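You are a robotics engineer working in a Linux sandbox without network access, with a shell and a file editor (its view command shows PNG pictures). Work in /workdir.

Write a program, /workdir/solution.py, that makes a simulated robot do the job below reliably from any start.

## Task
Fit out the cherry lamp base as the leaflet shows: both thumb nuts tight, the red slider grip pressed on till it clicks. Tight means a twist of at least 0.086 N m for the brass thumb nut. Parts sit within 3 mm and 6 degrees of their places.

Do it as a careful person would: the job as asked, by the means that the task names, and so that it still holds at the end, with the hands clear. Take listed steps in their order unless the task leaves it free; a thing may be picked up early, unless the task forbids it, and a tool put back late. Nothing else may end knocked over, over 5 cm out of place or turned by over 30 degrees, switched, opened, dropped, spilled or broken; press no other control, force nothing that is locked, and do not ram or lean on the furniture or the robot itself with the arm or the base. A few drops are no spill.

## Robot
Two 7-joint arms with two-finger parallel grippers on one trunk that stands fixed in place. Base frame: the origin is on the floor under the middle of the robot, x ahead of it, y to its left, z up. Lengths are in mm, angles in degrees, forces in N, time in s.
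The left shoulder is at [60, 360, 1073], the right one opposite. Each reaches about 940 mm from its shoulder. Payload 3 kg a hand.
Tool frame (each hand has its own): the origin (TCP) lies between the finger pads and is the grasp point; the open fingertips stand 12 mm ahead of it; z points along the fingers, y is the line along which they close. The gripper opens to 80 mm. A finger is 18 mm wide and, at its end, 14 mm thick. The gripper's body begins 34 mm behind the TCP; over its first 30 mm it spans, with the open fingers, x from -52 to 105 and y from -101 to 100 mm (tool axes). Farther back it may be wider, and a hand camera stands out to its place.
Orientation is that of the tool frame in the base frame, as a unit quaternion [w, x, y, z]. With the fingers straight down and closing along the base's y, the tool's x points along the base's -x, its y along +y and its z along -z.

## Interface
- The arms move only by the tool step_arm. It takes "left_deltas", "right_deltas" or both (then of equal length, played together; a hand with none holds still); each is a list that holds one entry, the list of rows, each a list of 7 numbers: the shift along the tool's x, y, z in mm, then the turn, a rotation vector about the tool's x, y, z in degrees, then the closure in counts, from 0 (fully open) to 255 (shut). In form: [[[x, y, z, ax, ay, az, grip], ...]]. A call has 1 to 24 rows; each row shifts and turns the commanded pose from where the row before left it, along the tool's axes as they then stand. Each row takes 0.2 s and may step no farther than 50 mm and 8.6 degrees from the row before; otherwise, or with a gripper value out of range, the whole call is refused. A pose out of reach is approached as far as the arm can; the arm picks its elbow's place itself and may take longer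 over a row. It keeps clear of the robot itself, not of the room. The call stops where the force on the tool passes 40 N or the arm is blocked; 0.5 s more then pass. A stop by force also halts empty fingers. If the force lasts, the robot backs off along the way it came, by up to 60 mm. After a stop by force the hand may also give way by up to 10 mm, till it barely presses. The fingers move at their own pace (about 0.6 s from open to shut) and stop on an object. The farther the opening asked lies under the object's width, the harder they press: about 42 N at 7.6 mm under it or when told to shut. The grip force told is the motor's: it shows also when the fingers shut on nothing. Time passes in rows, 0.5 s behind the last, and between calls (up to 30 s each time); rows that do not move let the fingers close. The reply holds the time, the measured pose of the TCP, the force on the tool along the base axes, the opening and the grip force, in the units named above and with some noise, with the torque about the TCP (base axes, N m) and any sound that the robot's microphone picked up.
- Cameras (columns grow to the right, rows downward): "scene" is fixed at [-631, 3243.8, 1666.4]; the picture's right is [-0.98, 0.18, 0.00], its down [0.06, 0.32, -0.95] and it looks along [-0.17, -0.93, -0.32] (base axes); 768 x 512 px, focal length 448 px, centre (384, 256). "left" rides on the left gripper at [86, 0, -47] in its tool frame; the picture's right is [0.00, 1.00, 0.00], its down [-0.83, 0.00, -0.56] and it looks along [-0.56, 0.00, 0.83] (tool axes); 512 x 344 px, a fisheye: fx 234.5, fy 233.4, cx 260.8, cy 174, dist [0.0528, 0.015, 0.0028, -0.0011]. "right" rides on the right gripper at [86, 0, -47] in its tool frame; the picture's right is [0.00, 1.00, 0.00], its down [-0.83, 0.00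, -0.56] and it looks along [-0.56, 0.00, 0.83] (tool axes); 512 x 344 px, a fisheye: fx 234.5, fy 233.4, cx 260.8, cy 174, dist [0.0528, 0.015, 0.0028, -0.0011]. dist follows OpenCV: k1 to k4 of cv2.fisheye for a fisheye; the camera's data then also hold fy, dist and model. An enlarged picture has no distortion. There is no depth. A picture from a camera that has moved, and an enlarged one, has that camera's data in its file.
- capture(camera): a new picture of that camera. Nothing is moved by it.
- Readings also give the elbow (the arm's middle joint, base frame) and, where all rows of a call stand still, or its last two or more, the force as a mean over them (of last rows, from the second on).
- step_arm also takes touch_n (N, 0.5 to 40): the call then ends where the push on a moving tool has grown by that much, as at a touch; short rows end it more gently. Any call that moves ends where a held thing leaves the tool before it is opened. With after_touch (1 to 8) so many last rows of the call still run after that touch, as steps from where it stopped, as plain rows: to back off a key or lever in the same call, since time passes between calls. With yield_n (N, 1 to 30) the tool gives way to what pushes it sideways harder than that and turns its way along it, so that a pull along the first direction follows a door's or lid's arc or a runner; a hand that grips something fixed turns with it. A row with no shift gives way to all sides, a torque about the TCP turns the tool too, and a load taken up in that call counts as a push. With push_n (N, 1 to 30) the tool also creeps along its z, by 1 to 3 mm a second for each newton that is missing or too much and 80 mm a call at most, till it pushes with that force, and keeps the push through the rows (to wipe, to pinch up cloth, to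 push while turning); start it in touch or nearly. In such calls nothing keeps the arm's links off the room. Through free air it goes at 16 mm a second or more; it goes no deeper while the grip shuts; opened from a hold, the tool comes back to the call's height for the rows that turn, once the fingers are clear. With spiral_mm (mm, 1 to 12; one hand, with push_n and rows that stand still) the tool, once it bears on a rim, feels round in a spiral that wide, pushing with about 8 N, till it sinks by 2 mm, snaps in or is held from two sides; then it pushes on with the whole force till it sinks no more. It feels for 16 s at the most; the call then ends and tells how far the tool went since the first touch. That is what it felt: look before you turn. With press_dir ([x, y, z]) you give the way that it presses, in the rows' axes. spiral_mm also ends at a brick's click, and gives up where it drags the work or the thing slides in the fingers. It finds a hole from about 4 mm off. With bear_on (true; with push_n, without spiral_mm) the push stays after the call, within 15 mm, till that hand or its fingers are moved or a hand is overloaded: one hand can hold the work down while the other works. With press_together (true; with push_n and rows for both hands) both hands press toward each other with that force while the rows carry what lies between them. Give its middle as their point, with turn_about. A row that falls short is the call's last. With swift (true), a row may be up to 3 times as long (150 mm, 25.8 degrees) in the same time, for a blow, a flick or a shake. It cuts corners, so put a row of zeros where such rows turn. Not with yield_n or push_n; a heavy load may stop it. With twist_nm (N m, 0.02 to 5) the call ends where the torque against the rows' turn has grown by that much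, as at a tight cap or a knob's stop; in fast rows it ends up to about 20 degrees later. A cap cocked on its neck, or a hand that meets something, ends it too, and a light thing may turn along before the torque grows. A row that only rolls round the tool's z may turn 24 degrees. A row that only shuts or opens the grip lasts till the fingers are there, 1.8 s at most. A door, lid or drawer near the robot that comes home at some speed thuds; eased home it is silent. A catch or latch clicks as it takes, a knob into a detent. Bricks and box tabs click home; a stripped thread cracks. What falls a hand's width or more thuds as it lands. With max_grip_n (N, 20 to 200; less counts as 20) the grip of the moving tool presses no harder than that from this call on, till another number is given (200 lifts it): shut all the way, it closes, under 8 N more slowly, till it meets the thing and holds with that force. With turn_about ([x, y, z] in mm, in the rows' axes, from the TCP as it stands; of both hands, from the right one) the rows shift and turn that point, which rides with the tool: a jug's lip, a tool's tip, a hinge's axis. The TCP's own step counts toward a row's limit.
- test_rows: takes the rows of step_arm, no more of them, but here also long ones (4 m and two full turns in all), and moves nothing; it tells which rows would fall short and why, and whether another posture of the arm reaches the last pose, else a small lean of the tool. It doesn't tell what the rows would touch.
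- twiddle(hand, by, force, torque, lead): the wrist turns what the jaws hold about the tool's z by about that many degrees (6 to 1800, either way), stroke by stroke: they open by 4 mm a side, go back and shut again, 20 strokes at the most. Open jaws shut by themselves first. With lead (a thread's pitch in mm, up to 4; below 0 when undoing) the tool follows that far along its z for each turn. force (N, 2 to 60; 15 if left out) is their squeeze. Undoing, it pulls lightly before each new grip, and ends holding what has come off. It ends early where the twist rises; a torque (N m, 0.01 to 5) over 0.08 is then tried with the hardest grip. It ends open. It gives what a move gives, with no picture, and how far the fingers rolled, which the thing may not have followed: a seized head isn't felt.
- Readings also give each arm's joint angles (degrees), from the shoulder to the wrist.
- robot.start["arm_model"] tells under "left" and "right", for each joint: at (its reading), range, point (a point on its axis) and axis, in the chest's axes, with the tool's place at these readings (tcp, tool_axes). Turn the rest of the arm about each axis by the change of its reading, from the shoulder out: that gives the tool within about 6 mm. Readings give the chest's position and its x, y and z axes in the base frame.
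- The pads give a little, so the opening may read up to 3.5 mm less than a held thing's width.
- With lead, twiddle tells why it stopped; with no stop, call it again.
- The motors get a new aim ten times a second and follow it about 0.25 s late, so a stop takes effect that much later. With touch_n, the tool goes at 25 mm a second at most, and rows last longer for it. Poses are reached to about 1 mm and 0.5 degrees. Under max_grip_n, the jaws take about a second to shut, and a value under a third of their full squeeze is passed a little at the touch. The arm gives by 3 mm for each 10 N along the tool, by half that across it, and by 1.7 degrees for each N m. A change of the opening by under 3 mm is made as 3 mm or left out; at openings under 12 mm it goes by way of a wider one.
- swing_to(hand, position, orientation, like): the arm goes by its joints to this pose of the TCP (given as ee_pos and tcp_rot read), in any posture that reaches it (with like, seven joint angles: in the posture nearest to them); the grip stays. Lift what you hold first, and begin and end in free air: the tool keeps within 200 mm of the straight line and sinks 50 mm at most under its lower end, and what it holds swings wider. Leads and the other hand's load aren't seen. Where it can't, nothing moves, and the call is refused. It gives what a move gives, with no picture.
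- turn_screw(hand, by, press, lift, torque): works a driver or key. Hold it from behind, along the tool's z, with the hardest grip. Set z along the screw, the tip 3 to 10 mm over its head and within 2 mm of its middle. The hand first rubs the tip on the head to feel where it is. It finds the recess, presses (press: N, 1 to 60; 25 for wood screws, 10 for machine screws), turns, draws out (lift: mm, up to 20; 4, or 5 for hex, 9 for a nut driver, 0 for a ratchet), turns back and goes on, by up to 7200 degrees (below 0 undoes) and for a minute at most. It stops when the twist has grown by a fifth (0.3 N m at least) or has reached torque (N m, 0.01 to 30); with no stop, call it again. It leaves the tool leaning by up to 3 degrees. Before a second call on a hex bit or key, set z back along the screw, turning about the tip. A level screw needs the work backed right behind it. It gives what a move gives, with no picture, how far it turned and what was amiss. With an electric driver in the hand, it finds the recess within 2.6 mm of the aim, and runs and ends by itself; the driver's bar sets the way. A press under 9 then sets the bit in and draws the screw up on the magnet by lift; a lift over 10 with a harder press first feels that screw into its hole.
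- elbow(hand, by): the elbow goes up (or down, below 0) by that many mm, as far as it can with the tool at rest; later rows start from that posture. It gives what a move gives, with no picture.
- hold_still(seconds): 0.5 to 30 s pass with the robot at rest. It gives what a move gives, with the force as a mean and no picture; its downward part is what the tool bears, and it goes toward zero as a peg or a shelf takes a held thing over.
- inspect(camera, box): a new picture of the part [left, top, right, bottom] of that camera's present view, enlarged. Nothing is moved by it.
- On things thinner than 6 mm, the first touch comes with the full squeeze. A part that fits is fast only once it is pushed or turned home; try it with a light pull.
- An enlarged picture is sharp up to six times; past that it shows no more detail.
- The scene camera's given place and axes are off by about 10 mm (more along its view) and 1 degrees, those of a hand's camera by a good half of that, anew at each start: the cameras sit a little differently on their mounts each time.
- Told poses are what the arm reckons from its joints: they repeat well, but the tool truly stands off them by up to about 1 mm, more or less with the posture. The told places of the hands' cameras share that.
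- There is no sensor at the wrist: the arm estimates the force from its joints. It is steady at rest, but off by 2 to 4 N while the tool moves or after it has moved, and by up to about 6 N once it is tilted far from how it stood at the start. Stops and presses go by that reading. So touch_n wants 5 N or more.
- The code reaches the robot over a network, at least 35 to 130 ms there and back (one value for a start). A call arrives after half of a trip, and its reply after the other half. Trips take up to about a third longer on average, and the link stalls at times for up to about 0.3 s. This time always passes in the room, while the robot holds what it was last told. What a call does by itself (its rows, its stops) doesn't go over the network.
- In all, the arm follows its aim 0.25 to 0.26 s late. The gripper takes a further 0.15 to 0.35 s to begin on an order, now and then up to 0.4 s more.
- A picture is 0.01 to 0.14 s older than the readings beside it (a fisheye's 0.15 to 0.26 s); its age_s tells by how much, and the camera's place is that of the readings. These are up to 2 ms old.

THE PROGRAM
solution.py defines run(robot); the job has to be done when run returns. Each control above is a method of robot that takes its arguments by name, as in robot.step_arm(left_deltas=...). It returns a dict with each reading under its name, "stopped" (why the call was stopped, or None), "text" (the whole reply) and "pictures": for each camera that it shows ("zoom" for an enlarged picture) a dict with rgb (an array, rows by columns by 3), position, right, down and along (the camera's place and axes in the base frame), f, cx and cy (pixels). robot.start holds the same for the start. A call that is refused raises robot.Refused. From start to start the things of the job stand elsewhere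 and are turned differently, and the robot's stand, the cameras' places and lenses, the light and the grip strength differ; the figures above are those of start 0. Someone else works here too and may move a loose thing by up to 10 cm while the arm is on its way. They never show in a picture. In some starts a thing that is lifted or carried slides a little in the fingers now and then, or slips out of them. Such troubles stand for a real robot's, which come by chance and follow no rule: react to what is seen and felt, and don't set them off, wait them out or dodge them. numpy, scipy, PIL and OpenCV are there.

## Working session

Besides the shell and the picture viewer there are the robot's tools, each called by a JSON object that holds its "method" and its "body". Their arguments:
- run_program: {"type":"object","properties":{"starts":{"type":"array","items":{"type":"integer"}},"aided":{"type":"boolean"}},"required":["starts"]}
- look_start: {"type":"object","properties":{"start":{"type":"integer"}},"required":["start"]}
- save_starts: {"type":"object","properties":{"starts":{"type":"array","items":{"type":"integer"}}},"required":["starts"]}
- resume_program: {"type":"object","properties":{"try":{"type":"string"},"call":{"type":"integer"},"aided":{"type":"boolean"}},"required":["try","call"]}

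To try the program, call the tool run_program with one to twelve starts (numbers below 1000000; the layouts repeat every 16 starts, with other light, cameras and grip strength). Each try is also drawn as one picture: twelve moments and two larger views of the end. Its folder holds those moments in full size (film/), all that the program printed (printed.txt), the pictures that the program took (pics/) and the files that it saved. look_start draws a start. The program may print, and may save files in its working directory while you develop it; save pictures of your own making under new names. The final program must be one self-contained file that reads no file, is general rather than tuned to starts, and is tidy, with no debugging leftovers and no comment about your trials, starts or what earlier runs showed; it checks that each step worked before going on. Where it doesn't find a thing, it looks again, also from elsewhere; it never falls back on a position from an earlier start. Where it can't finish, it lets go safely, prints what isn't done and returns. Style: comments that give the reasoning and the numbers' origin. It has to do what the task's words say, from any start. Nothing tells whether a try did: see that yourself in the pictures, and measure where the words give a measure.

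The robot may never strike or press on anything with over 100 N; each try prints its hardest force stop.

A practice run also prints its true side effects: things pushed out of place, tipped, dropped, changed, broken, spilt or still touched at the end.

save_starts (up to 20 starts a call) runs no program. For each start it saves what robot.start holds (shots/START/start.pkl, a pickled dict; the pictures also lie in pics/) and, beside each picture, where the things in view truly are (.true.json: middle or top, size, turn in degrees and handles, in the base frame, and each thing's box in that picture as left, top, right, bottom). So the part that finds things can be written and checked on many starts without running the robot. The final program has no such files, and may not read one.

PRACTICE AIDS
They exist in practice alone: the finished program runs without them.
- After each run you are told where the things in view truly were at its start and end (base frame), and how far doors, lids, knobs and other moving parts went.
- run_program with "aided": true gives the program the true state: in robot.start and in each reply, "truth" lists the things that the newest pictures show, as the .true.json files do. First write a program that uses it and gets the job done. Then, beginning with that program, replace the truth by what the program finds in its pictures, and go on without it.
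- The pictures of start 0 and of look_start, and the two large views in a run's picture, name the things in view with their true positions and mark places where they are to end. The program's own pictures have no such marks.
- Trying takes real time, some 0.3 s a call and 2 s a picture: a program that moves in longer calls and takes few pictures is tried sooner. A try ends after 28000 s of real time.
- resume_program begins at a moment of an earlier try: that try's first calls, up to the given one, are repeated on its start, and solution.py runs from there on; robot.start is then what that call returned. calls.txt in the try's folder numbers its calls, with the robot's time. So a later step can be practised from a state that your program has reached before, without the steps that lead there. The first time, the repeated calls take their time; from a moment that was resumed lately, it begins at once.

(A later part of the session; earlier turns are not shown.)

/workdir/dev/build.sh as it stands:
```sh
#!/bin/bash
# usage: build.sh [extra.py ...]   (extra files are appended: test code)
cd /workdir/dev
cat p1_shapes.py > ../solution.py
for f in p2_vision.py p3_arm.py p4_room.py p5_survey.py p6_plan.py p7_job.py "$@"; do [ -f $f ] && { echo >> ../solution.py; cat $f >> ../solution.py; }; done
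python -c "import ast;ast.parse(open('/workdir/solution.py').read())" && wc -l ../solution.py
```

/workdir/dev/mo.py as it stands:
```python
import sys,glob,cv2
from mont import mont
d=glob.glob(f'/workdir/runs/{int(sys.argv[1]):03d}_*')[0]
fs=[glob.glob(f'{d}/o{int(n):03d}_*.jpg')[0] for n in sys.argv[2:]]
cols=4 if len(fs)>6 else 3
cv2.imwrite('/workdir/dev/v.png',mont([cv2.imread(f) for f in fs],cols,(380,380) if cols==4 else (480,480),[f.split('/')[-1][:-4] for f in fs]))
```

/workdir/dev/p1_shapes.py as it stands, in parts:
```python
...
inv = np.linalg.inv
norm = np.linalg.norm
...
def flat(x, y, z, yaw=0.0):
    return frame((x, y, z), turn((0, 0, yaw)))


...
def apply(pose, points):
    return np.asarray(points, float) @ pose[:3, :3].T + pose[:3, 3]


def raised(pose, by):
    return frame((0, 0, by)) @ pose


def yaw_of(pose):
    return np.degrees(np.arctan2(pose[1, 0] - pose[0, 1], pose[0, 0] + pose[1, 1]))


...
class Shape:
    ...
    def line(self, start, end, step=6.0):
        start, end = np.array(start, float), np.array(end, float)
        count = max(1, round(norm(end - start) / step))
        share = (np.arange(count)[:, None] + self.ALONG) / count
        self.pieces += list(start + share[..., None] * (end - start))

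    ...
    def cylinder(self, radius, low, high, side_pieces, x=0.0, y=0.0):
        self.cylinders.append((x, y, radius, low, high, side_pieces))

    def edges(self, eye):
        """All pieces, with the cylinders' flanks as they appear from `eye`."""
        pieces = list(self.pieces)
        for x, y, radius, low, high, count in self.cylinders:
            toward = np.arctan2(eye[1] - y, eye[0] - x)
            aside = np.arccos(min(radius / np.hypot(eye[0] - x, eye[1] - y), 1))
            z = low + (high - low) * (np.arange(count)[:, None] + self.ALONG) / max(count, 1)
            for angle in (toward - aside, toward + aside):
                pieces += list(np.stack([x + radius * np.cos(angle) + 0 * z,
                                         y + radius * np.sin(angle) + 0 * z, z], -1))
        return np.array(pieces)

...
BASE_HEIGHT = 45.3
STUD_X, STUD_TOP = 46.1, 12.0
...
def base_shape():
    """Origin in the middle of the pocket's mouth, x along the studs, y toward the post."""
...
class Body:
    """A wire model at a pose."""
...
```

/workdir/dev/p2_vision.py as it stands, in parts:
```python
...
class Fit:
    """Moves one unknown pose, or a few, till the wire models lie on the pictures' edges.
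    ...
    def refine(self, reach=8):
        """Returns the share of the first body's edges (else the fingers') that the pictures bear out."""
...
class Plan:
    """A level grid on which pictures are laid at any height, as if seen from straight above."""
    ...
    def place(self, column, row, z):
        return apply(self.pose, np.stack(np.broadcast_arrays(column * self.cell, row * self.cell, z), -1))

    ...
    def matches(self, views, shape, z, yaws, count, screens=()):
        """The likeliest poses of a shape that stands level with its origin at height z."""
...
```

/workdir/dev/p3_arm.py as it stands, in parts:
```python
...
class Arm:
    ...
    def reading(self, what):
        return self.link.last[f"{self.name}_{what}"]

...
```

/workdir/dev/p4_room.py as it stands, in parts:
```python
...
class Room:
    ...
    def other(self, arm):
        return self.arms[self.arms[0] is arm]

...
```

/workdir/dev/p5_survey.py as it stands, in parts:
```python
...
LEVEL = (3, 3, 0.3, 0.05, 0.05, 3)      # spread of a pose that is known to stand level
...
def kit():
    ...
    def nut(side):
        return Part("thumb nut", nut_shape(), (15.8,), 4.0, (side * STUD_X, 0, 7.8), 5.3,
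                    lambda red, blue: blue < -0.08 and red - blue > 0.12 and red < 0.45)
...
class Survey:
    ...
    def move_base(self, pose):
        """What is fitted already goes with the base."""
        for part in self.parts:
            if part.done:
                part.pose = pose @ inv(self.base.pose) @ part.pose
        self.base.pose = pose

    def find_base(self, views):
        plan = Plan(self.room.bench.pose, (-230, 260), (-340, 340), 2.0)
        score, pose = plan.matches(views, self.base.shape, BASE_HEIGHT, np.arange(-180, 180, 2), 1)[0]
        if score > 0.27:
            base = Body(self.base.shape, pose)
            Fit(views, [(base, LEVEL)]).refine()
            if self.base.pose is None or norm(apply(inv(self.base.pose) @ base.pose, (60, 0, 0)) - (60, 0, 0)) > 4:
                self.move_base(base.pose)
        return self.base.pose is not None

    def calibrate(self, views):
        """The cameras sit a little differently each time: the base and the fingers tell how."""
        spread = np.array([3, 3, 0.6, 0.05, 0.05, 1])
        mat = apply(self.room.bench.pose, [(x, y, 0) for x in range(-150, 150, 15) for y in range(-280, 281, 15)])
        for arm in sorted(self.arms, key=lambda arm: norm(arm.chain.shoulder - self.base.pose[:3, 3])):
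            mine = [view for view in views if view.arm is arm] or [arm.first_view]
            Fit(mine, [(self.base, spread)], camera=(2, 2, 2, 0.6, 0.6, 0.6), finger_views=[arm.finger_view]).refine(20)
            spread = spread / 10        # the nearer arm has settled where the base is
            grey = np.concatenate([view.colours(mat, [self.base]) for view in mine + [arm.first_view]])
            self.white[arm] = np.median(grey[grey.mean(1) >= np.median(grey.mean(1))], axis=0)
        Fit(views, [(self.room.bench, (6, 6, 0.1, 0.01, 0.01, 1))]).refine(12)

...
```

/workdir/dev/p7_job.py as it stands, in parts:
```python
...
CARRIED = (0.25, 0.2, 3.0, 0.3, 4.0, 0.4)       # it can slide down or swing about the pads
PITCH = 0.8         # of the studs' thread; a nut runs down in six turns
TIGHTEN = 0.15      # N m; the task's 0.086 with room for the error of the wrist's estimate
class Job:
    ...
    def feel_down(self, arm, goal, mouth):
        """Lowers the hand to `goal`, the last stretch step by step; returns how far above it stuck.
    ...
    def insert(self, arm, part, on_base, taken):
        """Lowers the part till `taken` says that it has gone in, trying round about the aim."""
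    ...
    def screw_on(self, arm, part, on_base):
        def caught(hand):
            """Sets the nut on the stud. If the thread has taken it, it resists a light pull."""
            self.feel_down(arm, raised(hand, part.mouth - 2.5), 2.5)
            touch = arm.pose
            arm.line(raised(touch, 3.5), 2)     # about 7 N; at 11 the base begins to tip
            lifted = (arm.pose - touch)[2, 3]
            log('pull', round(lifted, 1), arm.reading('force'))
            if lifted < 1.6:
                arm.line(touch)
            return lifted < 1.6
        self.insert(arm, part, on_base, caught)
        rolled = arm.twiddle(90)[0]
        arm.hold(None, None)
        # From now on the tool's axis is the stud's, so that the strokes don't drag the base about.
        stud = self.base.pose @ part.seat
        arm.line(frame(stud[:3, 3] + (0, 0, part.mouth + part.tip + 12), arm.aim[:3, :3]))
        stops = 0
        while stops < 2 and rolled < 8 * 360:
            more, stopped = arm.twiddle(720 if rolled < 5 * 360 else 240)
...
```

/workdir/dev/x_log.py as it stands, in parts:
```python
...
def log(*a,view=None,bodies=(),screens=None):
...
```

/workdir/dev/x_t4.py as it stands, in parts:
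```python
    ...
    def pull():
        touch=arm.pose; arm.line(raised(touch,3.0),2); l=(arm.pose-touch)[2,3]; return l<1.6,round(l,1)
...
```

{"method": "resume_program", "body": {"try": "runs/028_start17", "call": 196, "aided": true}}

```text
start 17: the program ran to its end; ended at 407 s after 179 calls; force stops 0; side effects: dm nut0 is still touched; picture: runs/030_start17/film.png
truly, at the start (base frame, mm): cherry lamp base middle [785.0, -172.0, 785.0], turned -99.0 degrees; pocket liner middle [630.0, -115.0, 753.0], turned -169.0 degrees; dimmer module middle [790.0, 17.0, 760.0], turned -2.0 degrees; dimmer insert middle [632.0, 71.0, 745.0], turned -55.0 degrees; stepped switch plate middle [792.0, -412.0, 756.0], turned 0.0 degrees; pierced dome middle [561.0, -326.0, 758.0], turned -21.0 degrees; brass thumb nut middle [622.0, -442.0, 745.0], turned 168.0 degrees; brass thumb nut middle [696.0, -431.0, 745.0], turned 127.0 degrees; slider grip middle [642.0, -261.0, 746.0], turned 43.0 degrees; small buffing block middle [587.0, 200.0, 758.0], turned -84.0 degrees; dusting brush middle [662.0, 160.0, 775.0], turned -90.0 degrees; filler wax stick middle [652.0, 220.0, 771.0], turned -90.0 degrees; sealed polish flask middle [712.0, 215.0, 776.0], turned -90.0 degrees; sealed wax pot middle [787.0, 210.0, 757.0], turned -90.0 degrees
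truly, at the end (base frame, mm): cherry lamp base middle [782.0, -169.0, 785.0], turned -98.0 degrees; dimmer module middle [756.0, -166.0, 783.0], turned 82.0 degrees; dimmer insert middle [757.0, -167.0, 791.0], turned 82.0 degrees; stepped switch plate middle [757.0, -166.0, 790.0], turned 82.0 degrees; pierced dome middle [561.0, -326.0, 758.0], turned -21.0 degrees; brass thumb nut middle [764.0, -121.0, 806.0], turned -151.0 degrees; brass thumb nut middle [696.0, -431.0, 745.0], turned 127.0 degrees; slider grip middle [642.0, -261.0, 746.0], turned 43.0 degrees; leaflet middle [1014.0, -179.0, 873.0], turned -90.0 degrees; dusting brush middle [662.0, 160.0, 775.0], turned -90.0 degrees; sealed wax pot middle [787.0, 210.0, 757.0], turned -90.0 degrees; sealed polish flask middle [712.0, 215.0, 776.0], turned -90.0 degrees; filler wax stick middle [652.0, 220.0, 771.0], turned -90.0 degrees; small buffing block middle [587.0, 200.0, 758.0], turned -84.0 degrees
   0.    0.05] #10
[325 c277] down [ 0.7 -0.7  1.5] [-2.6, -0.3, 4.9]
[327 c279] -50 -50 [ 0.7 -0.6  4. ] [-2.6, -2.3, 6.1] [([765.0, -122.0, 803.0], 170.0, 0)] (np.False_, np.float64(4.0))
[330 c281] -50 -50 [ 0.8 -0.2  4. ] [-0.4, -1.3, 1.7] [([765.0, -122.0, 803.0], 170.0, 0)] (np.False_, np.float64(3.1))
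[333 c284] -50 -53 [ 1.  -0.1  4. ] [0.7, -0.4, 1.1] [([765.0, -122.0, 803.0], 167.0, 0)] (np.False_, np.float64(3.4))
[337 c287] -50 -58 [0.5 0.6 4.2] [0.2, -0.6, 3.1] [([765.0, -121.0, 803.0], 162.0, 0)] (np.False_, np.float64(4.1))
[340 c290] -50 -68 [0.4 0.8 4.4] [-1.7, 3.1, 4.4] [([766.0, -122.0, 804.0], 156.0, 4)] (np.False_, np.float64(4.1))
[344 c293] -50 -83 [0.1 0.9 4.1] [-0.6, 3.3, 1.4] [([766.0, -122.0, 803.0], 141.0, 0)] (np.True_, np.float64(0.1))
[347 c295] undone 1 7.4 [([766.0, -123.0, 806.0], 155.0, 0)]
[355 c299] load thumb nut 0.67 [0.03 0.01 0.56 0.03 0.51 0.  ] 14.7 #11
[355 c300] base 0.61 [-0.26 -0.47  0.01 -0.    0.    0.19] #12
[358 c302] down [-0.3  0.4  6.2] [1.7, 0.6, 2.4]
[360 c304] 110 110 [-0.7  0.5  4.9] [-3.5, -0.8, 5.3] [([764.0, -122.0, 803.0], -27.0, 0)] (np.False_, np.float64(4.3))
[363 c306] 110 110 [-0.7  0.8  4.8] [-4.7, -1.6, 3.2] [([764.0, -122.0, 803.0], -27.0, 0)] (np.False_, np.float64(4.0))
[367 c309] 110 107 [-0.2  0.8  4.5] [-4.1, -1.2, 4.9] [([765.0, -122.0, 803.0], -30.0, 0)] (np.True_, np.float64(0.0))
[369 c311] undone 1 8.1 [([766.0, -122.0, 806.0], -16.0, 0)]
[374 c314] load thumb nut 0.86 [ 0.04 -0.02 -0.45 -0.02 -0.32 -0.  ] 14.7 #13
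[374 c315] base 0.64 [-0.3  -0.04  0.01  0.   -0.    0.06] #14
[379 c320] down [-0.1  0.1  1.9] [0.1, 0.0, 4.9]
[382 c322] 20 20 [-0.1  0.1  4.4] [0.4, 0.0, 5.1] [([764.0, -122.0, 803.0], -118.0, 0)] (np.False_, np.float64(3.5))
[384 c324] 20 20 [0.6 1.  4.3] [-0.4, 0.4, 4.3] [([764.0, -122.0, 803.0], -118.0, 0)] (np.False_, np.float64(3.3))
[388 c327] 20 17 [1.  1.6 4.5] [3.4, -1.0, 3.6] [([764.0, -121.0, 803.0], -120.0, 1)] (np.False_, np.float64(2.8))
[392 c330] 20 12 [1.1 1.2 4.4] [2.8, 0.8, 4.1] [([764.0, -121.0, 803.0], -126.0, 1)] (np.False_, np.float64(3.1))
[395 c333] 20 2 [1.1 1.1 4.3] [1.5, -0.1, 3.2] [([764.0, -121.0, 803.0], -135.0, 0)] (np.False_, np.float64(3.7))
[399 c336] 20 -13 [1.2 0.5 4.1] [0.6, -2.0, 2.7] [([764.0, -121.0, 803.0], -150.0, 0)] (np.False_, np.float64(1.9))
[404 c339] 20 -43 [ 1.2 -0.1  4.7] [2.1, 0.1, 3.0] [([764.0, -120.0, 803.0], 179.0, 0)] (np.True_, np.float64(0.0))
[407 c342] undone 2 7.1 [([764.0, -121.0, 806.0], -151.0, 1)]
```

```bash
cd /workdir && cut -c1-170 runs/030_start17/printed.txt | sed 's/np\.\(False_\|True_\)/\1/; s/np.float64//' | sed -n 7,34p
```

```text
[251 c213] base 0.62 [-0.11  0.1   0.    0.    0.   -0.15] #4
[254 c216] load thumb nut 0.83 [ 0.01  0.02 -0.02 -0.   -0.05  0.  ] 15.0 #5
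[254 c217] base 0.6 [-0.12 -0.15 -0.    0.   -0.    0.05] #6
[259 c222] down [-0.1 -0.3  2.1] [0.0, -1.6, 5.7]
[262 c224] 0 0 [-0.1 -0.3  4.6] [0.0, -1.5, 5.8] [([766.0, -123.0, 803.0], -142.0, 0)] (False_, (3.5))
[264 c226] 0 0 [0.3 0.  4.2] [-0.7, -0.9, 6.0] [([766.0, -123.0, 803.0], -142.0, 0)] (False_, (3.2))
[268 c229] 0 -3 [ 0.1 -0.   4.2] [-2.7, -2.0, 4.7] [([766.0, -123.0, 803.0], -145.0, 0)] (False_, (3.6))
[271 c232] 0 -8 [ 0.2 -0.2  4.3] [-2.2, -1.7, 6.4] [([766.0, -123.0, 803.0], -149.0, 0)] (False_, (3.6))
[275 c235] 0 -18 [-0.1 -0.1  4.4] [1.7, -1.0, 5.1] [([766.0, -123.0, 803.0], -159.0, 0)] (False_, (3.3))
[279 c238] 0 -33 [0.3 0.2 4.2] [-1.2, -0.7, 2.3] [([766.0, -123.0, 803.0], -173.0, 0)] (False_, (3.4))
[283 c241] 0 -63 [0.3 0.2 4.2] [0.0, 0.5, 4.9] [([766.0, -123.0, 803.0], 157.0, 0)] (True_, (0.0))
[287 c244] undone 2 6.8 [([766.0, -123.0, 806.0], -173.0, 0)]
[291 c247] load thumb nut 0.73 [0.02 0.01 0.62 0.01 0.13 0.  ] 14.7 #7
[291 c248] base 0.64 [-0.11  0.27  0.    0.   -0.    0.06] #8
[296 c253] down [ 0.  -0.1  2.4] [-2.0, 0.4, 4.9]
[299 c255] 50 50 [ 0.  -0.1  4.9] [-2.2, 0.3, 5.0] [([766.0, -123.0, 803.0], -89.0, 0)] (False_, (3.1))
[302 c257] 50 50 [0.1 0.2 5. ] [-2.1, 0.4, 3.3] [([766.0, -122.0, 803.0], -89.0, 0)] (False_, (3.3))
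[305 c260] 50 47 [0.4 0.8 5.1] [0.1, -1.3, 4.0] [([766.0, -122.0, 803.0], -92.0, 2)] (False_, (3.4))
[309 c263] 50 42 [0.6 1.2 4.9] [1.3, -0.3, 3.3] [([766.0, -122.0, 803.0], -97.0, 1)] (False_, (4.1))
[313 c266] 50 32 [1.  1.2 4.8] [4.5, -0.9, 4.4] [([766.0, -122.0, 803.0], -107.0, 0)] (True_, (0.0))
[315 c268] undone 1 8.0 [([765.0, -123.0, 806.0], -93.0, 0)]
[320 c271] load thumb nut 0.84 [-0.06  0.01 -0.67 -0.03 -0.52  0.  ] 14.7 #9
[320 c272] base 0.59 [ 0.06 -0.47  0.    0.    0.    0.05] #10
[325 c277] down [ 0.7 -0.7  1.5] [-2.6, -0.3, 4.9]
[327 c279] -50 -50 [ 0.7 -0.6  4. ] [-2.6, -2.3, 6.1] [([765.0, -122.0, 803.0], 170.0, 0)] (False_, (4.0))
[330 c281] -50 -50 [ 0.8 -0.2  4. ] [-0.4, -1.3, 1.7] [([765.0, -122.0, 803.0], 170.0, 0)] (False_, (3.1))
[333 c284] -50 -53 [ 1.  -0.1  4. ] [0.7, -0.4, 1.1] [([765.0, -122.0, 803.0], 167.0, 0)] (False_, (3.4))
[337 c287] -50 -58 [0.5 0.6 4.2] [0.2, -0.6, 3.1] [([765.0, -121.0, 803.0], 162.0, 0)] (False_, (4.1))
```

```bash
cd /workdir/dev && python - <<'E'
s=open('p7_job.py').read()
old=s[s.index("        def caught(hand):"):s.index("        self.insert(arm, part, on_base, caught)")]
new='''        def caught(hand):
            """Turns the nut on the stud's tip. Once the thread has taken it, it resists a light pull."""
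            start, end = (raised(hand, part.mouth - 1.7) @ arm.held @ flat(0, 0, 0, yaw) @ inv(arm.held)
                          for yaw in (60, -60))
            self.feel_down(arm, start, 1.7)     # the arm's give makes 4 N of the 1.7 mm
            arm.line(end)
            touch = arm.pose
            arm.line(raised(touch, 3), 2)       # about 5 N; at 11 the base begins to tip
            lifted = (arm.pose - touch)[2, 3]
            log('pull', round(lifted, 1), arm.reading('force'))
            if lifted < 1.2:
                arm.line(raised(hand, part.mouth))
            return lifted < 1.2
'''
s=s.replace(old,new).replace("PITCH = 0.8         # of the studs' thread; a nut runs down in six turns","PITCH = 0.7         # of the studs' M4 thread; a nut runs down in six turns")
open('p7_job.py','w').write(s)
s=open('p5_survey.py').read()
s=s.replace("(side * STUD_X, 0, 7.8), 5.3,","(side * STUD_X, 0, 7.8), 4.2,")
old=s[s.index("    def find_base(self, views):"):s.index("    def calibrate(self, views):")]
new='''    def find_base(self, views):
        shape = base_shape()
        for part in self.parts:
            if part.done:
                shape.add(part.shape, part.seat[:3, 3])
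        # Front and back differ only by the post, so a base that is known is not taken to have turned round.
        yaws = np.arange(-180, 180, 2) if self.base.pose is None else (
            yaw_of(inv(self.room.bench.pose) @ self.base.pose) + np.arange(-60, 61, 2))
        plan = Plan(self.room.bench.pose, (-230, 260), (-340, 340), 2.0)
        score, pose = plan.matches(views, shape, BASE_HEIGHT, yaws, 1)[0]
        if score > 0.27:
            base = Body(shape, pose)
            Fit(views, [(base, LEVEL)]).refine()
            if self.base.pose is None or norm(apply(inv(self.base.pose) @ base.pose, (60, 0, 0)) - (60, 0, 0)) > 4:
                self.move_base(base.pose)
        return self.base.pose is not None

'''
s=s.replace(old,new)
open('p5_survey.py','w').write(s)
s=open('p1_shapes.py').read()
s=s.replace('''    def edges(self, eye):
        """All pieces, with''','''    def add(self, other, place):
        self.pieces += [piece + place for piece in other.pieces]
        self.boxes += [box + place for box in other.boxes]
        for x, y, radius, low, high, count in other.cylinders:
            self.cylinder(radius, low + place[2], high + place[2], count, x + place[0], y + place[1])

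    def edges(self, eye):
        """All pieces, with''')
open('p1_shapes.py','w').write(s)
E
# hold the arm's turn in the goal of feel_down's first move
grep -n "arm.line(raised(arm.pose, 6), 3)" p7_job.py; ./build.sh x_log.py
```

```text
195:            arm.line(raised(arm.pose, 6), 3)
1775 ../solution.py
```

{"method": "run_program", "body": {"starts": [17,16,19]}}

```text
start 17: the program ran to its end; ended at 891 s after 367 calls; force stops 0; side effects: none; picture: runs/031_start17/film.png
truly, at the start (base frame, mm): cherry lamp base middle [785.0, -172.0, 785.0], turned -99.0 degrees; pocket liner middle [630.0, -115.0, 753.0], turned -169.0 degrees; dimmer module middle [790.0, 17.0, 760.0], turned -2.0 degrees; dimmer insert middle [632.0, 71.0, 745.0], turned -55.0 degrees; stepped switch plate middle [792.0, -412.0, 756.0], turned 0.0 degrees; pierced dome middle [561.0, -326.0, 758.0], turned -21.0 degrees; brass thumb nut middle [622.0, -442.0, 745.0], turned 168.0 degrees; brass thumb nut middle [696.0, -431.0, 745.0], turned 127.0 degrees; slider grip middle [642.0, -261.0, 746.0], turned 43.0 degrees; small buffing block middle [587.0, 200.0, 758.0], turned -84.0 degrees; dusting brush middle [662.0, 160.0, 775.0], turned -90.0 degrees; filler wax stick middle [652.0, 220.0, 771.0], turned -90.0 degrees; sealed polish flask middle [712.0, 215.0, 776.0], turned -90.0 degrees; sealed wax pot middle [787.0, 210.0, 757.0], turned -90.0 degrees
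truly, at the end (base frame, mm): cherry lamp base middle [782.0, -172.0, 785.0], turned -99.0 degrees; pocket liner middle [757.0, -169.0, 769.0], turned -100.0 degrees; dimmer module middle [756.0, -168.0, 783.0], turned 81.0 degrees; dimmer insert middle [756.0, -168.0, 791.0], turned 81.0 degrees; stepped switch plate middle [757.0, -168.0, 790.0], turned 80.0 degrees; pierced dome middle [832.0, -180.0, 804.0], turned -11.0 degrees; brass thumb nut middle [749.0, -214.0, 799.0], turned -172.0 degrees; slider grip middle [756.0, -168.0, 804.0], turned 81.0 degrees
ar [12.  8.] to seat -9
[476 c258] sight thumb nut 0.72 [ 0.36  0.37  0.01 -0.   -0.   -0.  ] #28
[482 c263] down [ 0.5 -0.2  0.3] [-0.6, 0.4, 1.8]
[483 c264] closed 15.0 15.8 30.7
[484 c266] load thumb nut 0.86 [ 0.21 -0.06  0.51  0.03 -0.18  0.  ] 15.0 #29
[489 c270] load thumb nut 0.83 [ 0.02  0.02 -0.11  0.   -0.12 -0.  ] 15.0 #30
[489 c271] base 0.59 [ 0.38 -0.72 -0.   -0.   -0.    0.39] #31
[497 c277] down [-0.2 -0.2  2.1] [-0.3, 0.7, 4.6]
[503 c279] pull 0.0 [4.1, -2.0, -3.9]
[563 c283] twiddle 720.0 None [-1.2  0.2 19.6]
[612 c284] twiddle 720.0 None [-2.   0.2 18.5]
[676 c285] twiddle 610.0 None [-1.6  0.4 17. ]
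[704 c286] twiddle 240.0 None [-1.8  0.5 17.4]
[739 c287] twiddle 240.0 None [-1.6  0.5 17.5]
[751 c288] twiddle 12.0 the twist at the wrist rose to the torque asked for [-1.4  0.7 17.4]
[798 c289] twiddle 169.0 the twist at the wrist rose to the torque asked for [-2.1 -0.1 17.7]
[801 c291] stroke 14.3 30.0
[806 c295] check thumb nut 0.63 [-0.69 -1.61 -0.43  1.8  -0.58  0.  ] #32
[806 c295] checkpoint thumb nut
[806 c295] plan slider grip right merit 13.6 grasp [ 0.  0. 14.] lean 0 yaw 42 clear [8. 8.] to seat 82
[811 c299] sight slider grip 0.67 [ 0.05  0.13 -0.09 -0.   -0.    0.63] #33
[817 c304] down [-0.2 -0.3  0.7] [-0.4, 0.2, 1.8]
[818 c305] closed 26.2 26.7 29.6
[820 c307] load slider grip 0.5 [ 0.17  0.    0.11 -0.02  0.08  0.13] 26.2 #34
[825 c311] load slider grip 0.46 [ 0.02  0.    0.43  0.   -2.   -0.  ] 26.2 #35
[825 c312] base 0.55 [ 0.22 -1.26 -0.   -0.    0.   -0.4 ] #36
[825 c313] stem 0.63 [-0.79  0.16  0.05  0.   -0.   -0.01] #37
[835 c321] down [-0.4  0.4  0.8] [-0.7, 0.3, 2.5]
   HEARD: snap
[842 c327] press 14 True [-8.8, -2.9, 21.6] [ 0.4  0.1 -1.5]
[848 c332] check slider grip 0.5 [-0.47 -0.12  0.31  0.28 -0.38 -0.11] #38
[848 c332] checkpoint slider grip
[848 c332] plan pierced dome right merit 14.1 grasp [ 0.  0. 20.] lean 0 yaw 0 clear [12.  8.] to seat 6
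[853 c336] sight pierced dome 0.56 [0.18 0.1  0.11 0.   0.01 0.  ] #39
[860 c341] down [-0.4 -0.1  0.5] [-0.2, 1.0, 3.2]
[861 c342] closed 46.2 47.2 30.0
[862 c344] load pierced dome 0.73 [-0.12 -0.04  0.3  -0.05 -0.18  0.  ] 46.2 #40
[870 c349] load pierced dome 0.68 [-0.06 -0.01 -0.07 -0.    0.3   0.  ] 46.2 #41
[870 c350] base 0.59 [-0.13 -0.37  0.   -0.    0.   -0.21] #42
[882 c362] down [0.5 0.  0.8] [-0.4, -0.8, 2.8]
[886 c366] check pierced dome 0.53 [-0.59  0.36  0.01 -0.28 -0.38 -0.  ] #43
[886 c366] checkpoint pierced dome
The lamp base is fitted out.

start 16: the program ran to its end; ended at 1108 s after 471 calls; force stops 0; side effects: none; picture: runs/031_start16/film.png
truly, at the start (base frame, mm): cherry lamp base middle [742.0, -187.0, 785.0], turned -95.0 degrees; pocket liner middle [785.0, 135.0, 753.0], turned 161.0 degrees; dimmer module middle [673.0, 109.0, 760.0], turned 5.0 degrees; dimmer insert middle [632.0, 46.0, 745.0], turned 11.0 degrees; stepped switch plate middle [790.0, -407.0, 756.0], turned -2.0 degrees; pierced dome middle [568.0, -483.0, 758.0], turned -151.0 degrees; brass thumb nut middle [695.0, 16.0, 745.0], turned 157.0 degrees; brass thumb nut middle [543.0, -110.0, 745.0], turned -111.0 degrees; slider grip middle [609.0, -392.0, 746.0], turned -12.0 degrees; dusting brush middle [662.0, 160.0, 775.0], turned -90.0 degrees; small buffing block middle [587.0, 200.0, 758.0], turned -84.0 degrees; filler wax stick middle [652.0, 220.0, 771.0], turned -90.0 degrees; sealed polish flask middle [712.0, 215.0, 776.0], turned -90.0 degrees; sealed wax pot middle [787.0, 210.0, 757.0], turned -90.0 degrees; care caddy middle [711.0, 375.0, 755.0], turned -90.0 degrees
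truly, at the end (base frame, mm): cherry lamp base middle [741.0, -187.0, 785.0], turned -95.0 degrees; pocket liner middle [715.0, -184.0, 769.0], turned -95.0 degrees; dimmer module middle [715.0, -184.0, 783.0], turned 85.0 degrees; dimmer insert middle [716.0, -185.0, 791.0], turned 85.0 degrees; stepped switch plate middle [715.0, -185.0, 790.0], turned 85.0 degrees; pierced dome middle [790.0, -191.0, 804.0], turned 145.0 degrees; brass thumb nut middle [711.0, -230.0, 799.0], turned 153.0 degrees; brass thumb nut middle [718.0, -139.0, 799.0], turned -59.0 degrees; slider grip middle [715.0, -184.0, 804.0], turned 85.0 degrees
  -0.   2.8] [-0.2, -1.7, 7.0]
[722 c360] pull 0.1 [4.3, 1.1, -5.9]
[782 c364] twiddle 720.0 None [ 0.   0.1 19.3]
[832 c365] twiddle 720.0 None [-0.1 -0.2 18.4]
[882 c366] twiddle 720.0 None [-0.1  0.  18.1]
[919 c367] twiddle 240.0 None [-0.2 -0.2 18.1]
[956 c368] twiddle 186.0 the twist at the wrist rose to the torque asked for [-0.7 -0.3 19.3]
[984 c369] twiddle 240.0 None [-0.6  0.1 19.5]
[988 c371] stroke 15.0 27.8
[993 c375] check thumb nut 0.65 [0.38 0.05 0.27 0.39 0.2  0.  ] #37
[993 c375] checkpoint thumb nut
[993 c375] plan slider grip right merit 14.0 grasp [ 0.  0. 14.] lean 0 yaw -12 clear [ 8. 12.] to seat 85
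[998 c379] sight slider grip 0.59 [-0.16 -0.01 -0.05  0.    0.    0.51] #38
[1005 c384] down [-0.   0.1  0. ] [1.3, -3.4, 1.4]
[1006 c385] closed 26.5 26.7 27.1
[1007 c387] load slider grip 0.42 [ 0.11  0.    0.09  0.01  0.09 -0.01] 26.5 #39
[1013 c391] load slider grip 0.43 [-0.   -0.    0.07 -0.    0.    0.  ] 26.5 #40
[1013 c392] base 0.73 [ 0.13 -0.11 -0.01 -0.    0.    0.  ] #41
[1013 c393] stem 0.75 [-0.07  0.83  0.02 -0.    0.    0.01] #42
[1022 c401] down [0.3 0.1 0.3] [-1.6, 0.4, 3.4]
   HEARD: snap
[1029 c407] press 14 True [-12.5, -2.8, 23.3] [-0.3  0.4 -1.2]
[1035 c412] check slider grip 0.57 [-0.06  0.73  0.37 -0.28 -0.41  0.13] #43
[1035 c412] checkpoint slider grip
[1035 c412] plan pierced dome right merit 6.5 grasp [ 2.  4. 22.] lean 33 yaw 60 clear [12. 12.] to [562.  37.] 0
[1041 c416] sight pierced dome 0.54 [ 0.36  0.74 -0.06  0.01  0.    0.  ] #44
[1047 c421] down [0.  0.2 0.2] [-0.2, -0.2, 1.6]
[1049 c422] closed 46.6 47.2 26.7
[1050 c424] load pierced dome 0.55 [ 0.25 -0.08  0.09 -0.03  0.33  0.  ] 46.6 #45
[1056 c428] load pierced dome 0.53 [-0.1  -0.06  0.34 -0.07 -0.27 -0.  ] 46.6 #46
[1065 c435] down [ 0.1 -0.   0.9] [1.4, 0.9, 2.4]
[1068 c437] plan pierced dome right merit 14.1 grasp [ 0.  0. 20.] lean 0 yaw 0 clear [12.  8.] to seat -5
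[1073 c441] sight pierced dome 0.55 [-0.03 -0.26  0.1  -0.01 -0.    0.  ] #47
[1080 c446] down [0.2 0.3 0.1] [0.0, -0.3, -0.1]
[1082 c447] closed 46.6 47.2 27.1
[1083 c449] load pierced dome 0.65 [-0.36 -0.16  0.12  0.04 -0.15 -0.  ] 46.6 #48
[1088 c453] load pierced dome 0.67 [-0.1  -0.05  0.08 -0.04  0.07  0.  ] 46.6 #49
[1088 c454] base 0.73 [ 0.11 -0.01  0.    0.   -0.    0.04] #50
[1100 c466] down [-0.   0.2  0.9] [1.0, -1.3, 1.1]
[1104 c470] check pierced dome 0.56 [ 0.17  0.1  -0.06 -0.49 -0.21 -0.  ] #51
[1104 c470] checkpoint pierced dome
The lamp base is fitted out.

start 19: the program ran to its end; ended at 1062 s after 701 calls; force stops 0; side effects: none; picture: runs/031_start19/film.png
truly, at the start (base frame, mm): cherry lamp base middle [781.0, -204.0, 785.0], turned -94.0 degrees; pocket liner middle [794.0, 49.0, 753.0], turned -131.0 degrees; dimmer module middle [595.0, 8.0, 760.0], turned 175.0 degrees; dimmer insert middle [535.0, -186.0, 745.0], turned 96.0 degrees; stepped switch plate middle [793.0, -416.0, 756.0], turned 0.0 degrees; pierced dome middle [605.0, -309.0, 758.0], turned -127.0 degrees; brass thumb nut middle [644.0, -76.0, 745.0], turned -41.0 degrees; slider grip middle [724.0, 146.0, 746.0], turned 41.0 degrees; small buffing block middle [587.0, 200.0, 758.0], turned -84.0 degrees; dusting brush middle [662.0, 160.0, 775.0], turned -90.0 degrees; filler wax stick middle [652.0, 220.0, 771.0], turned -90.0 degrees; sealed polish flask middle [712.0, 215.0, 776.0], turned -90.0 degrees; sealed wax pot middle [787.0, 210.0, 757.0], turned -90.0 degrees
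truly, at the end (base frame, mm): cherry lamp base middle [779.0, -204.0, 785.0], turned -94.0 degrees; dimmer module middle [754.0, -204.0, 783.0], turned -94.0 degrees; dimmer insert middle [754.0, -204.0, 791.0], turned -94.0 degrees; stepped switch plate middle [754.0, -204.0, 790.0], turned 86.0 degrees; pierced dome middle [605.0, -309.0, 758.0], turned -127.0 degrees; brass thumb nut middle [756.0, -157.0, 799.0], turned -133.0 degrees; brass thumb nut middle [711.0, -157.0, 793.0], turned -8.0 degrees; slider grip middle [724.0, 146.0, 746.0], turned 41.0 degrees
-8.] 0
[369 c319] sight thumb nut 0.62 [ 0.27  1.1  -0.04  0.   -0.   -0.  ] #26
[375 c324] down [-0.4 -0.1 -0. ] [2.2, -1.2, 2.2]
[376 c325] closed 14.9 15.8 23.9
[378 c327] load thumb nut 0.61 [ 0.07  0.17  0.65  0.   -0.17  0.  ] 14.9 #27
[383 c331] load thumb nut 0.57 [ 0.01 -0.04 -2.09 -0.03 -0.38 -0.  ] 14.3 #28
[391 c338] down [-0.4 -0.1  0.5] [2.3, 0.2, 3.3]
[394 c340] plan thumb nut right merit 14.1 grasp [ 0.  0. 16.] lean 0 yaw 0 clear [12.  8.] to seat -4
[404 c345] sight thumb nut 0.67 [-0.99 -1.49 -0.03 -0.   -0.    0.  ] #29
[410 c350] down [ 0.4 -0.5  0.1] [-0.2, -0.4, 1.5]
[411 c351] closed 14.9 15.8 24.1
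[412 c353] load thumb nut 0.76 [ 0.18 -0.11  0.04  0.   -0.22 -0.  ] 14.9 #30
[417 c357] load thumb nut 0.84 [ 0.06  0.03 -1.72 -0.01 -0.29  0.  ] 14.6 #31
[417 c358] base 0.55 [ 0.08 -0.44 -0.   -0.    0.   -0.15] #32
[424 c364] down [-0.  -0.3  1.8] [-0.3, -3.2, 2.5]
[430 c366] pull 0.0 [4.6, -4.2, -5.3]
[490 c370] twiddle 720.0 None [-0.4 -0.3 18.1]
[538 c371] twiddle 720.0 None [-0.8  0.3 16.6]
[603 c372] twiddle 590.0 the twist at the wrist rose to the torque asked for [-1.  -1.  16.8]
[652 c373] twiddle 240.0 None [-1.4 -0.7 16.8]
[696 c374] twiddle 144.0 the twist at the wrist rose to the torque asked for [-2.1 -1.  16.9]
[731 c375] twiddle 133.0 the twist at the wrist rose to the torque asked for [-1.8 -0.8 16.3]
[734 c377] stroke 14.6 23.9
[738 c381] check thumb nut 0.65 [ 0.24 -1.81  1.15  1.39  0.36 -0.  ] #33
[738 c381] checkpoint thumb nut
[772 c420] found pierced dome 0.93@[ 605.2 -310.2  740.3]
[772 c420] found slider grip 1.12@[723.2 146.4 740.3]
[772 c420] found thumb nut
[815 c460] found thumb nut
Setback: the thumb nut is not to be seen.
[815 c460] checkpoint trouble
[851 c500] found pierced dome 0.93@[ 605.5 -309.9  740.3]
[851 c500] found slider grip 1.11@[723.4 146.3 740.3]
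[851 c500] found thumb nut
[893 c540] found thumb nut
Setback: the thumb nut is not to be seen.
[893 c540] checkpoint trouble
[931 c580] found pierced dome 0.92@[ 605.6 -310.1  740.3]
[931 c580] found slider grip 1.11@[723.2 146.4 740.3]
[931 c580] found thumb nut
[976 c620] found thumb nut
Setback: the thumb nut is not to be seen.
[976 c620] checkpoint trouble
[1012 c660] found pierced dome 0.92@[ 606.  -309.7  740.4]
[1012 c660] found slider grip 1.11@[723.4 146.4 740.3]
[1012 c660] found thumb nut
[1055 c700] found thumb nut
Setback: the thumb nut is not to be seen.
[1055 c700] checkpoint trouble
Not done: thumb nut, slider grip, pierced dome.
```

```bash
cd /workdir && cut -c1-150 runs/031_start19/printed.txt | head -75; grep -v "down\|sight\|closed" runs/031_start16/printed.txt | cut -c1-140 | head -64
```

```text
[52 c52] found switch plate 0.96@[ 793.  -416.4  752.2] 0.72@[ 800.5 -420.4  740.3]
[52 c52] found dimmer module 1.09@[593.9   7.9 740.5]
[52 c52] found pocket liner 1.09@[793.8  49.  740.4]
[52 c52] found dimmer insert 1.50@[ 534.6 -185.8  740.5] 0.81@[ 535.7 -197.5  740.4]
[52 c52] found pierced dome 0.94@[ 606.  -309.9  740.3]
[52 c52] found slider grip 1.12@[723.3 146.4 740.3]
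[52 c52] found thumb nut 0.97@[643.5 -76.  740.4] 0.84@[865.4  19.2 740.4]
[52 c52] found thumb nut 0.84@[865.4  19.2 740.4]
[52 c52] plan pocket liner right merit 9.0 grasp [-2.  0. 31.] lean 13 yaw 49 clear [12. 12.] to [ 562. -428.] 0
[84 c56] sight pocket liner 0.59 [-0.31 -0.29 -0.28 -0.   -0.   -0.1 ] #1
[91 c61] down [-0.1 -0.  -0. ] [-0.3, -3.0, 0.8]
[92 c62] closed 41.9 42.6 23.8
[93 c64] load pocket liner 0.57 [ 0.48 -0.01  0.17 -0.04 -0.01  0.17] 41.9 #2
[101 c69] load pocket liner 0.58 [ 0.2  -0.01 -2.38  0.1   0.42 -0.05] 41.9 #3
[109 c76] down [ 0.4 -0.1  0.4] [2.4, -0.5, 1.2]
[112 c78] plan pocket liner right merit 10.9 grasp [ 0.  0. 30.] lean 0 yaw 0 clear [12.  3.] to seat 86
[115 c82] sight pocket liner 0.51 [-0.87  0.11 -0.28  0.    0.01  0.04] #4
[121 c87] down [0.5 0.3 0.2] [1.4, -0.8, -0.6]
[123 c88] closed 41.9 42.6 24.0
[124 c90] load pocket liner 0.49 [ 0.34 -0.02  0.21  0.07  0.1  -0.11] 41.9 #5
[130 c94] load pocket liner 0.48 [ 0.29  0.   -0.25 -0.   -0.18  0.02] 41.9 #6
[130 c95] base 0.66 [-0.01  0.21  0.   -0.    0.   -0.02] #7
[144 c111] down [ 0.1 -0.4  0.4] [-0.3, 0.3, 1.6]
[148 c115] check pocket liner 0.45 [-0.15  0.51 -0.97 -0.62  0.6   0.26] #8
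[148 c115] checkpoint pocket liner
[148 c115] plan dimmer module right merit 10.9 grasp [ 0.  0. 36.] lean 0 yaw -5 clear [12.  3.] to seat 86
[154 c119] sight dimmer module 0.69 [-0.59  0.29 -0.02  0.    0.    0.03] #9
[160 c124] down [-0.2  0.3  0.4] [0.1, -1.5, 2.4]
[161 c125] closed 24.2 24.1 24.1
[162 c127] load dimmer module 0.58 [ 0.    0.07  0.3  -0.02  0.04  0.03] 24.2 #10
[169 c131] load dimmer module 0.66 [ 0.05 -0.02 -0.08  0.05  0.03  0.07] 24.2 #11
[169 c132] base 0.67 [-0.09 -0.16 -0.   -0.    0.    0.01] #12
[184 c150] down [0.1 0.2 0.4] [0.8, 0.0, 0.3]
[189 c154] check dimmer module 0.58 [ 0.13  0.24  0.3  -0.15 -0.03  0.16] #13
[189 c154] checkpoint dimmer module
[189 c154] plan dimmer insert right merit 10.9 grasp [ 0.  0. 14.] lean 0 yaw -84 clear [12.  3.] to seat 86
[196 c158] sight dimmer insert 0.78 [-0.26 -0.22  0.15  0.   -0.   -0.15] #14
[202 c163] down [-0.1 -0.2  0.3] [0.4, -0.3, 0.9]
[204 c164] closed 34.1 34.4 24.2
[205 c166] load dimmer insert 0.7 [-0.17 -0.01  0.39 -0.02 -0.14  0.08] 34.1 #15
[213 c170] load dimmer insert 0.72 [ 0.07  0.02 -0.06  0.02  0.2   0.02] 34.1 #16
[213 c171] base 0.68 [-0.05  0.26  0.   -0.    0.    0.03] #17
[224 c183] down [0.1 0.2 0.4] [1.5, 0.1, 0.4]
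[228 c187] check dimmer insert 0.73 [ 0.02  0.2   1.09 -0.26 -0.49  0.15] #18
[228 c187] checkpoint dimmer insert
[228 c187] plan switch plate right merit 10.9 grasp [ 0.  0. 15.] lean 0 yaw 0 clear [12.  3.] to seat 86
[234 c191] sight switch plate 0.69 [ 0.16  0.17  0.18  0.    0.01 -0.1 ] #19
[240 c196] down [-0.1 -0.1  0.3] [-0.9, -0.8, -0.3]
[241 c197] closed 61.7 61.5 23.9
[243 c199] load switch plate 0.68 [-0.1  -0.04  0.11 -0.15 -0.15  0.03] 61.7 #20
[248 c203] load switch plate 0.57 [-0.07  0.06 -0.02 -0.01 -0.08  0.15] 61.7 #21
[248 c204] base 0.64 [ 0.15 -0.24 -0.   -0.    0.    0.  ] #22
[261 c218] down [-0.4  0.6  0.5] [-0.3, -1.1, -0.7]
[265 c222] check switch plate 0.66 [-0.77 -0.09  0.26  0.27 -0.   -0.15] #23
[265 c222] checkpoint switch plate
[265 c222] plan thumb nut right merit 14.1 grasp [ 0.  0. 16.] lean 0 yaw 0 clear [12.  8.] to seat -4
[272 c226] sight thumb nut 0.7 [ 0.62  0.15 -0.02 -0.   -0.    0.  ] #24
[278 c231] down [ 0.3 -0.1  0.4] [1.3, -0.2, 1.7]
[279 c232] closed 14.6 15.8 24.2
[280 c234] load thumb nut 0.86 [ 0.11 -0.03  0.09 -0.01 -0.16  0.  ] 14.6 #25
   STOP: swing_to stopped (right hand): the held thing left the tool; the commanded pose is now the measured
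Setback: the right arm was stopped on its way: stopped (right hand): the held thing left the tool; the commanded pose is now the measured one.
[284 c236] checkpoint trouble
[316 c275] found pierced dome 0.94@[ 605.4 -310.   740.3]
[316 c275] found slider grip 1.11@[723.2 146.4 740.3]
[316 c275] found thumb nut 0.82@[865.3  19.1 740.4]
[316 c275] found thumb nut
[358 c315] found thumb nut
[358 c315] plan thumb nut left merit 7.4 grasp [-4.  1. 18.] lean 28 yaw -15 clear [12. 12.] to [562.  -8.] 0
[369 c319] sight thumb nut 0.62 [ 0.27  1.1  -0.04  0.   -0.   -0.  ] #26
[375 c324] down [-0.4 -0.1 -0. ] [2.2, -1.2, 2.2]
[376 c325] closed 14.9 15.8 23.9
[378 c327] load thumb nut 0.61 [ 0.07  0.17  0.65  0.   -0.17  0.  ] 14.9 #27
[383 c331] load thumb nut 0.57 [ 0.01 -0.04 -2.09 -0.03 -0.38 -0.  ] 14.3 #28
[391 c338] down [-0.4 -0.1  0.5] [2.3, 0.2, 3.3]
[56 c52] found switch plate 1.04@[ 790.2 -408.5  752.5] 0.74@[ 796.1 -413.1  740.3]
[56 c52] found dimmer module 1.15@[673.6 108.6 740.4]
[56 c52] found pocket liner 1.25@[785.7 134.9 740.5] 0.74@[801.  129.7 740.5]
[56 c52] found dimmer insert 1.50@[631.8  45.1 740.5] 0.81@[620.6  42.9 740.5]
[56 c52] found pierced dome 0.93@[ 568.5 -484.2  740.4]
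[56 c52] found slider grip 1.19@[ 608.9 -393.4  740.4] 0.88@[ 900.1 -357.9  740.4]
[56 c52] found thumb nut 1.14@[ 543.5 -110.6  740.4] 0.99@[695.9  14.8 740.5]
[56 c52] found thumb nut 0.99@[695.9  14.8 740.5]
[56 c52] plan pocket liner left merit 9.0 grasp [ 0.  0. 30.] lean 0 yaw -19 clear [ 5. 12.] to [ 562. -218.] 0
[86 c65] load pocket liner 0.48 [ 0.25 -0.03 -0.01 -0.06 -0.1  -0.03] 41.8 #2
[92 c69] load pocket liner 0.52 [ 0.16  0.07 -0.12 -0.02 -0.08 -0.09] 41.8 #3
[104 c78] plan pocket liner right merit 10.9 grasp [ 0.  0. 30.] lean 0 yaw 0 clear [12.  3.] to seat 85
[122 c91] load pocket liner 0.55 [-0.08 -0.15  0.08 -0.13 -0.16  0.12] 41.8 #5
[128 c95] load pocket liner 0.53 [ 0.14 -0.02 -3.34 -0.18 -0.48  0.21] 41.5 #6
[128 c96] base 0.65 [-0.03  0.17 -0.01 -0.   -0.    0.03] #7
[148 c116] check pocket liner 0.4 [-0.23  0.18  0.28 -0.17 -0.33 -0.82] #8
[148 c116] checkpoint pocket liner
[148 c116] plan dimmer module left merit 9.0 grasp [ 0.  0. 36.] lean 0 yaw -85 clear [12. 12.] to [ 562. -218.] -90
[205 c161] found switch plate 1.03@[ 790.2 -408.6  752.6] 0.78@[ 801.7 -413.7  740.4]
[205 c161] found dimmer module 1.07@[746.3  57.8 740.4]
[205 c161] found dimmer insert 1.49@[631.9  45.1 740.5] 0.80@[642.2  47.1 740.5]
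[205 c161] found pierced dome 0.90@[ 568.3 -484.   740.4]
[205 c161] found slider grip 1.18@[ 608.8 -393.5  740.4] 0.88@[ 902.9 -338.1  740.4]
[205 c161] found thumb nut 1.14@[ 543.5 -110.7  740.4] 1.00@[695.9  14.6 740.5]
[205 c161] found thumb nut 1.00@[695.9  14.6 740.5]
[205 c161] plan dimmer module left merit 9.0 grasp [ 0.  0. 36.] lean 0 yaw 6 clear [12. 12.] to [ 562. -218.] 0
[242 c173] load dimmer module 0.58 [ 0.02  0.02  0.43  0.07 -0.14 -0.07] 24.5 #11
[248 c177] load dimmer module 0.62 [ 0.08 -0.03 -0.02  0.02 -0.14 -0.15] 24.5 #12
[260 c186] plan dimmer module right merit 10.9 grasp [ 0.  0. 36.] lean 0 yaw 0 clear [12.  3.] to seat 85
[278 c199] load dimmer module 0.67 [-0.02 -0.17  0.41 -0.04  0.   -0.04] 24.5 #14
[285 c203] load dimmer module 0.7 [-0.02  0.03  0.09  0.02  0.1  -0.05] 24.5 #15
[285 c204] base 0.69 [-0.22  0.12  0.   -0.   -0.   -0.12] #16
[306 c226] check dimmer module 0.65 [ 0.19  0.01  0.06 -0.16 -0.26  0.02] #17
[306 c226] checkpoint dimmer module
[306 c226] plan dimmer insert right merit 10.8 grasp [ 0.  0. 14.] lean 0 yaw 11 clear [8. 3.] to seat 85
[322 c238] load dimmer insert 0.69 [ 0.13 -0.27  0.25 -0.05 -0.04 -0.05] 34.0 #19
[328 c242] load dimmer insert 0.78 [ 0.03  0.04  0.1   0.03  0.3  -0.02] 34.0 #20
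[328 c243] base 0.71 [-0.11  0.05  0.   -0.    0.    0.05] #21
[345 c259] check dimmer insert 0.76 [ 0.29  0.16  0.21 -0.3  -0.27  0.16] #22
[345 c259] checkpoint dimmer insert
[345 c259] plan switch plate right merit 10.9 grasp [ 0.  0. 15.] lean 0 yaw -2 clear [12.  3.] to seat 85
[360 c271] load switch plate 0.64 [ 0.31 -0.17  0.17 -0.02 -0.05 -0.05] 61.5 #24
[367 c276] load switch plate 0.56 [ 0.14  0.02 -0.06 -0.01  0.06 -0.02] 61.5 #25
[367 c277] base 0.66 [ 0.25 -0.15 -0.   -0.    0.    0.03] #26
[385 c295] check switch plate 0.67 [ 0.2   0.49 -0.15 -0.34  0.08  0.05] #27
[385 c295] checkpoint switch plate
[385 c295] plan thumb nut right merit 14.1 grasp [ 0.  0. 16.] lean 0 yaw 0 clear [12.  8.] to seat -5
[401 c307] load thumb nut 0.83 [ 0.34 -0.26  0.48 -0.02 -0.05  0.  ] 14.6 #29
[406 c311] load thumb nut 0.82 [ 0.01  0.01  0.03 -0.01 -0.07  0.  ] 14.6 #30
[406 c312] base 0.58 [-0.01 -0.24  0.    0.   -0.   -0.07] #31
[420 c320] pull 0.0 [1.9, -0.9, -5.2]
[480 c324] twiddle 720.0 None [-0.7  0.6 19.6]
[528 c325] twiddle 720.0 None [-1.1  0.1 19.1]
[602 c326] twiddle 648.0 the twist at the wrist rose to the torque asked for [-1.   0.5 17.7]
[630 c327] twiddle 240.0 None [-1.4  0.3 17.8]
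[659 c328] twiddle 240.0 None [-2.3  0.5 17.4]
[680 c329] twiddle 240.0 None [-1.2  0.5 17.6]
[683 c331] stroke 14.6 26.8
[688 c335] check thumb nut 0.75 [ 0.1  -1.45  0.12  1.   -0.09 -0.  ] #32
[688 c335] checkpoint thumb nut
[688 c335] plan thumb nut right merit 14.1 grasp [ 0.  0. 16.] lean 0 yaw 45 clear [12.  8.] to seat -5
[703 c347] load thumb nut 0.86 [ 0.12 -0.22  0.05 -0.01 -0.08  0.  ] 14.6 #34
[709 c351] load thumb nut 0.82 [ 0.02  0.03  0.01 -0.04 -0.01  0.  ] 14.6 #35
[709 c352] base 0.62 [-0.19 -1.04 -0.   -0.   -0.    0.43] #36
```

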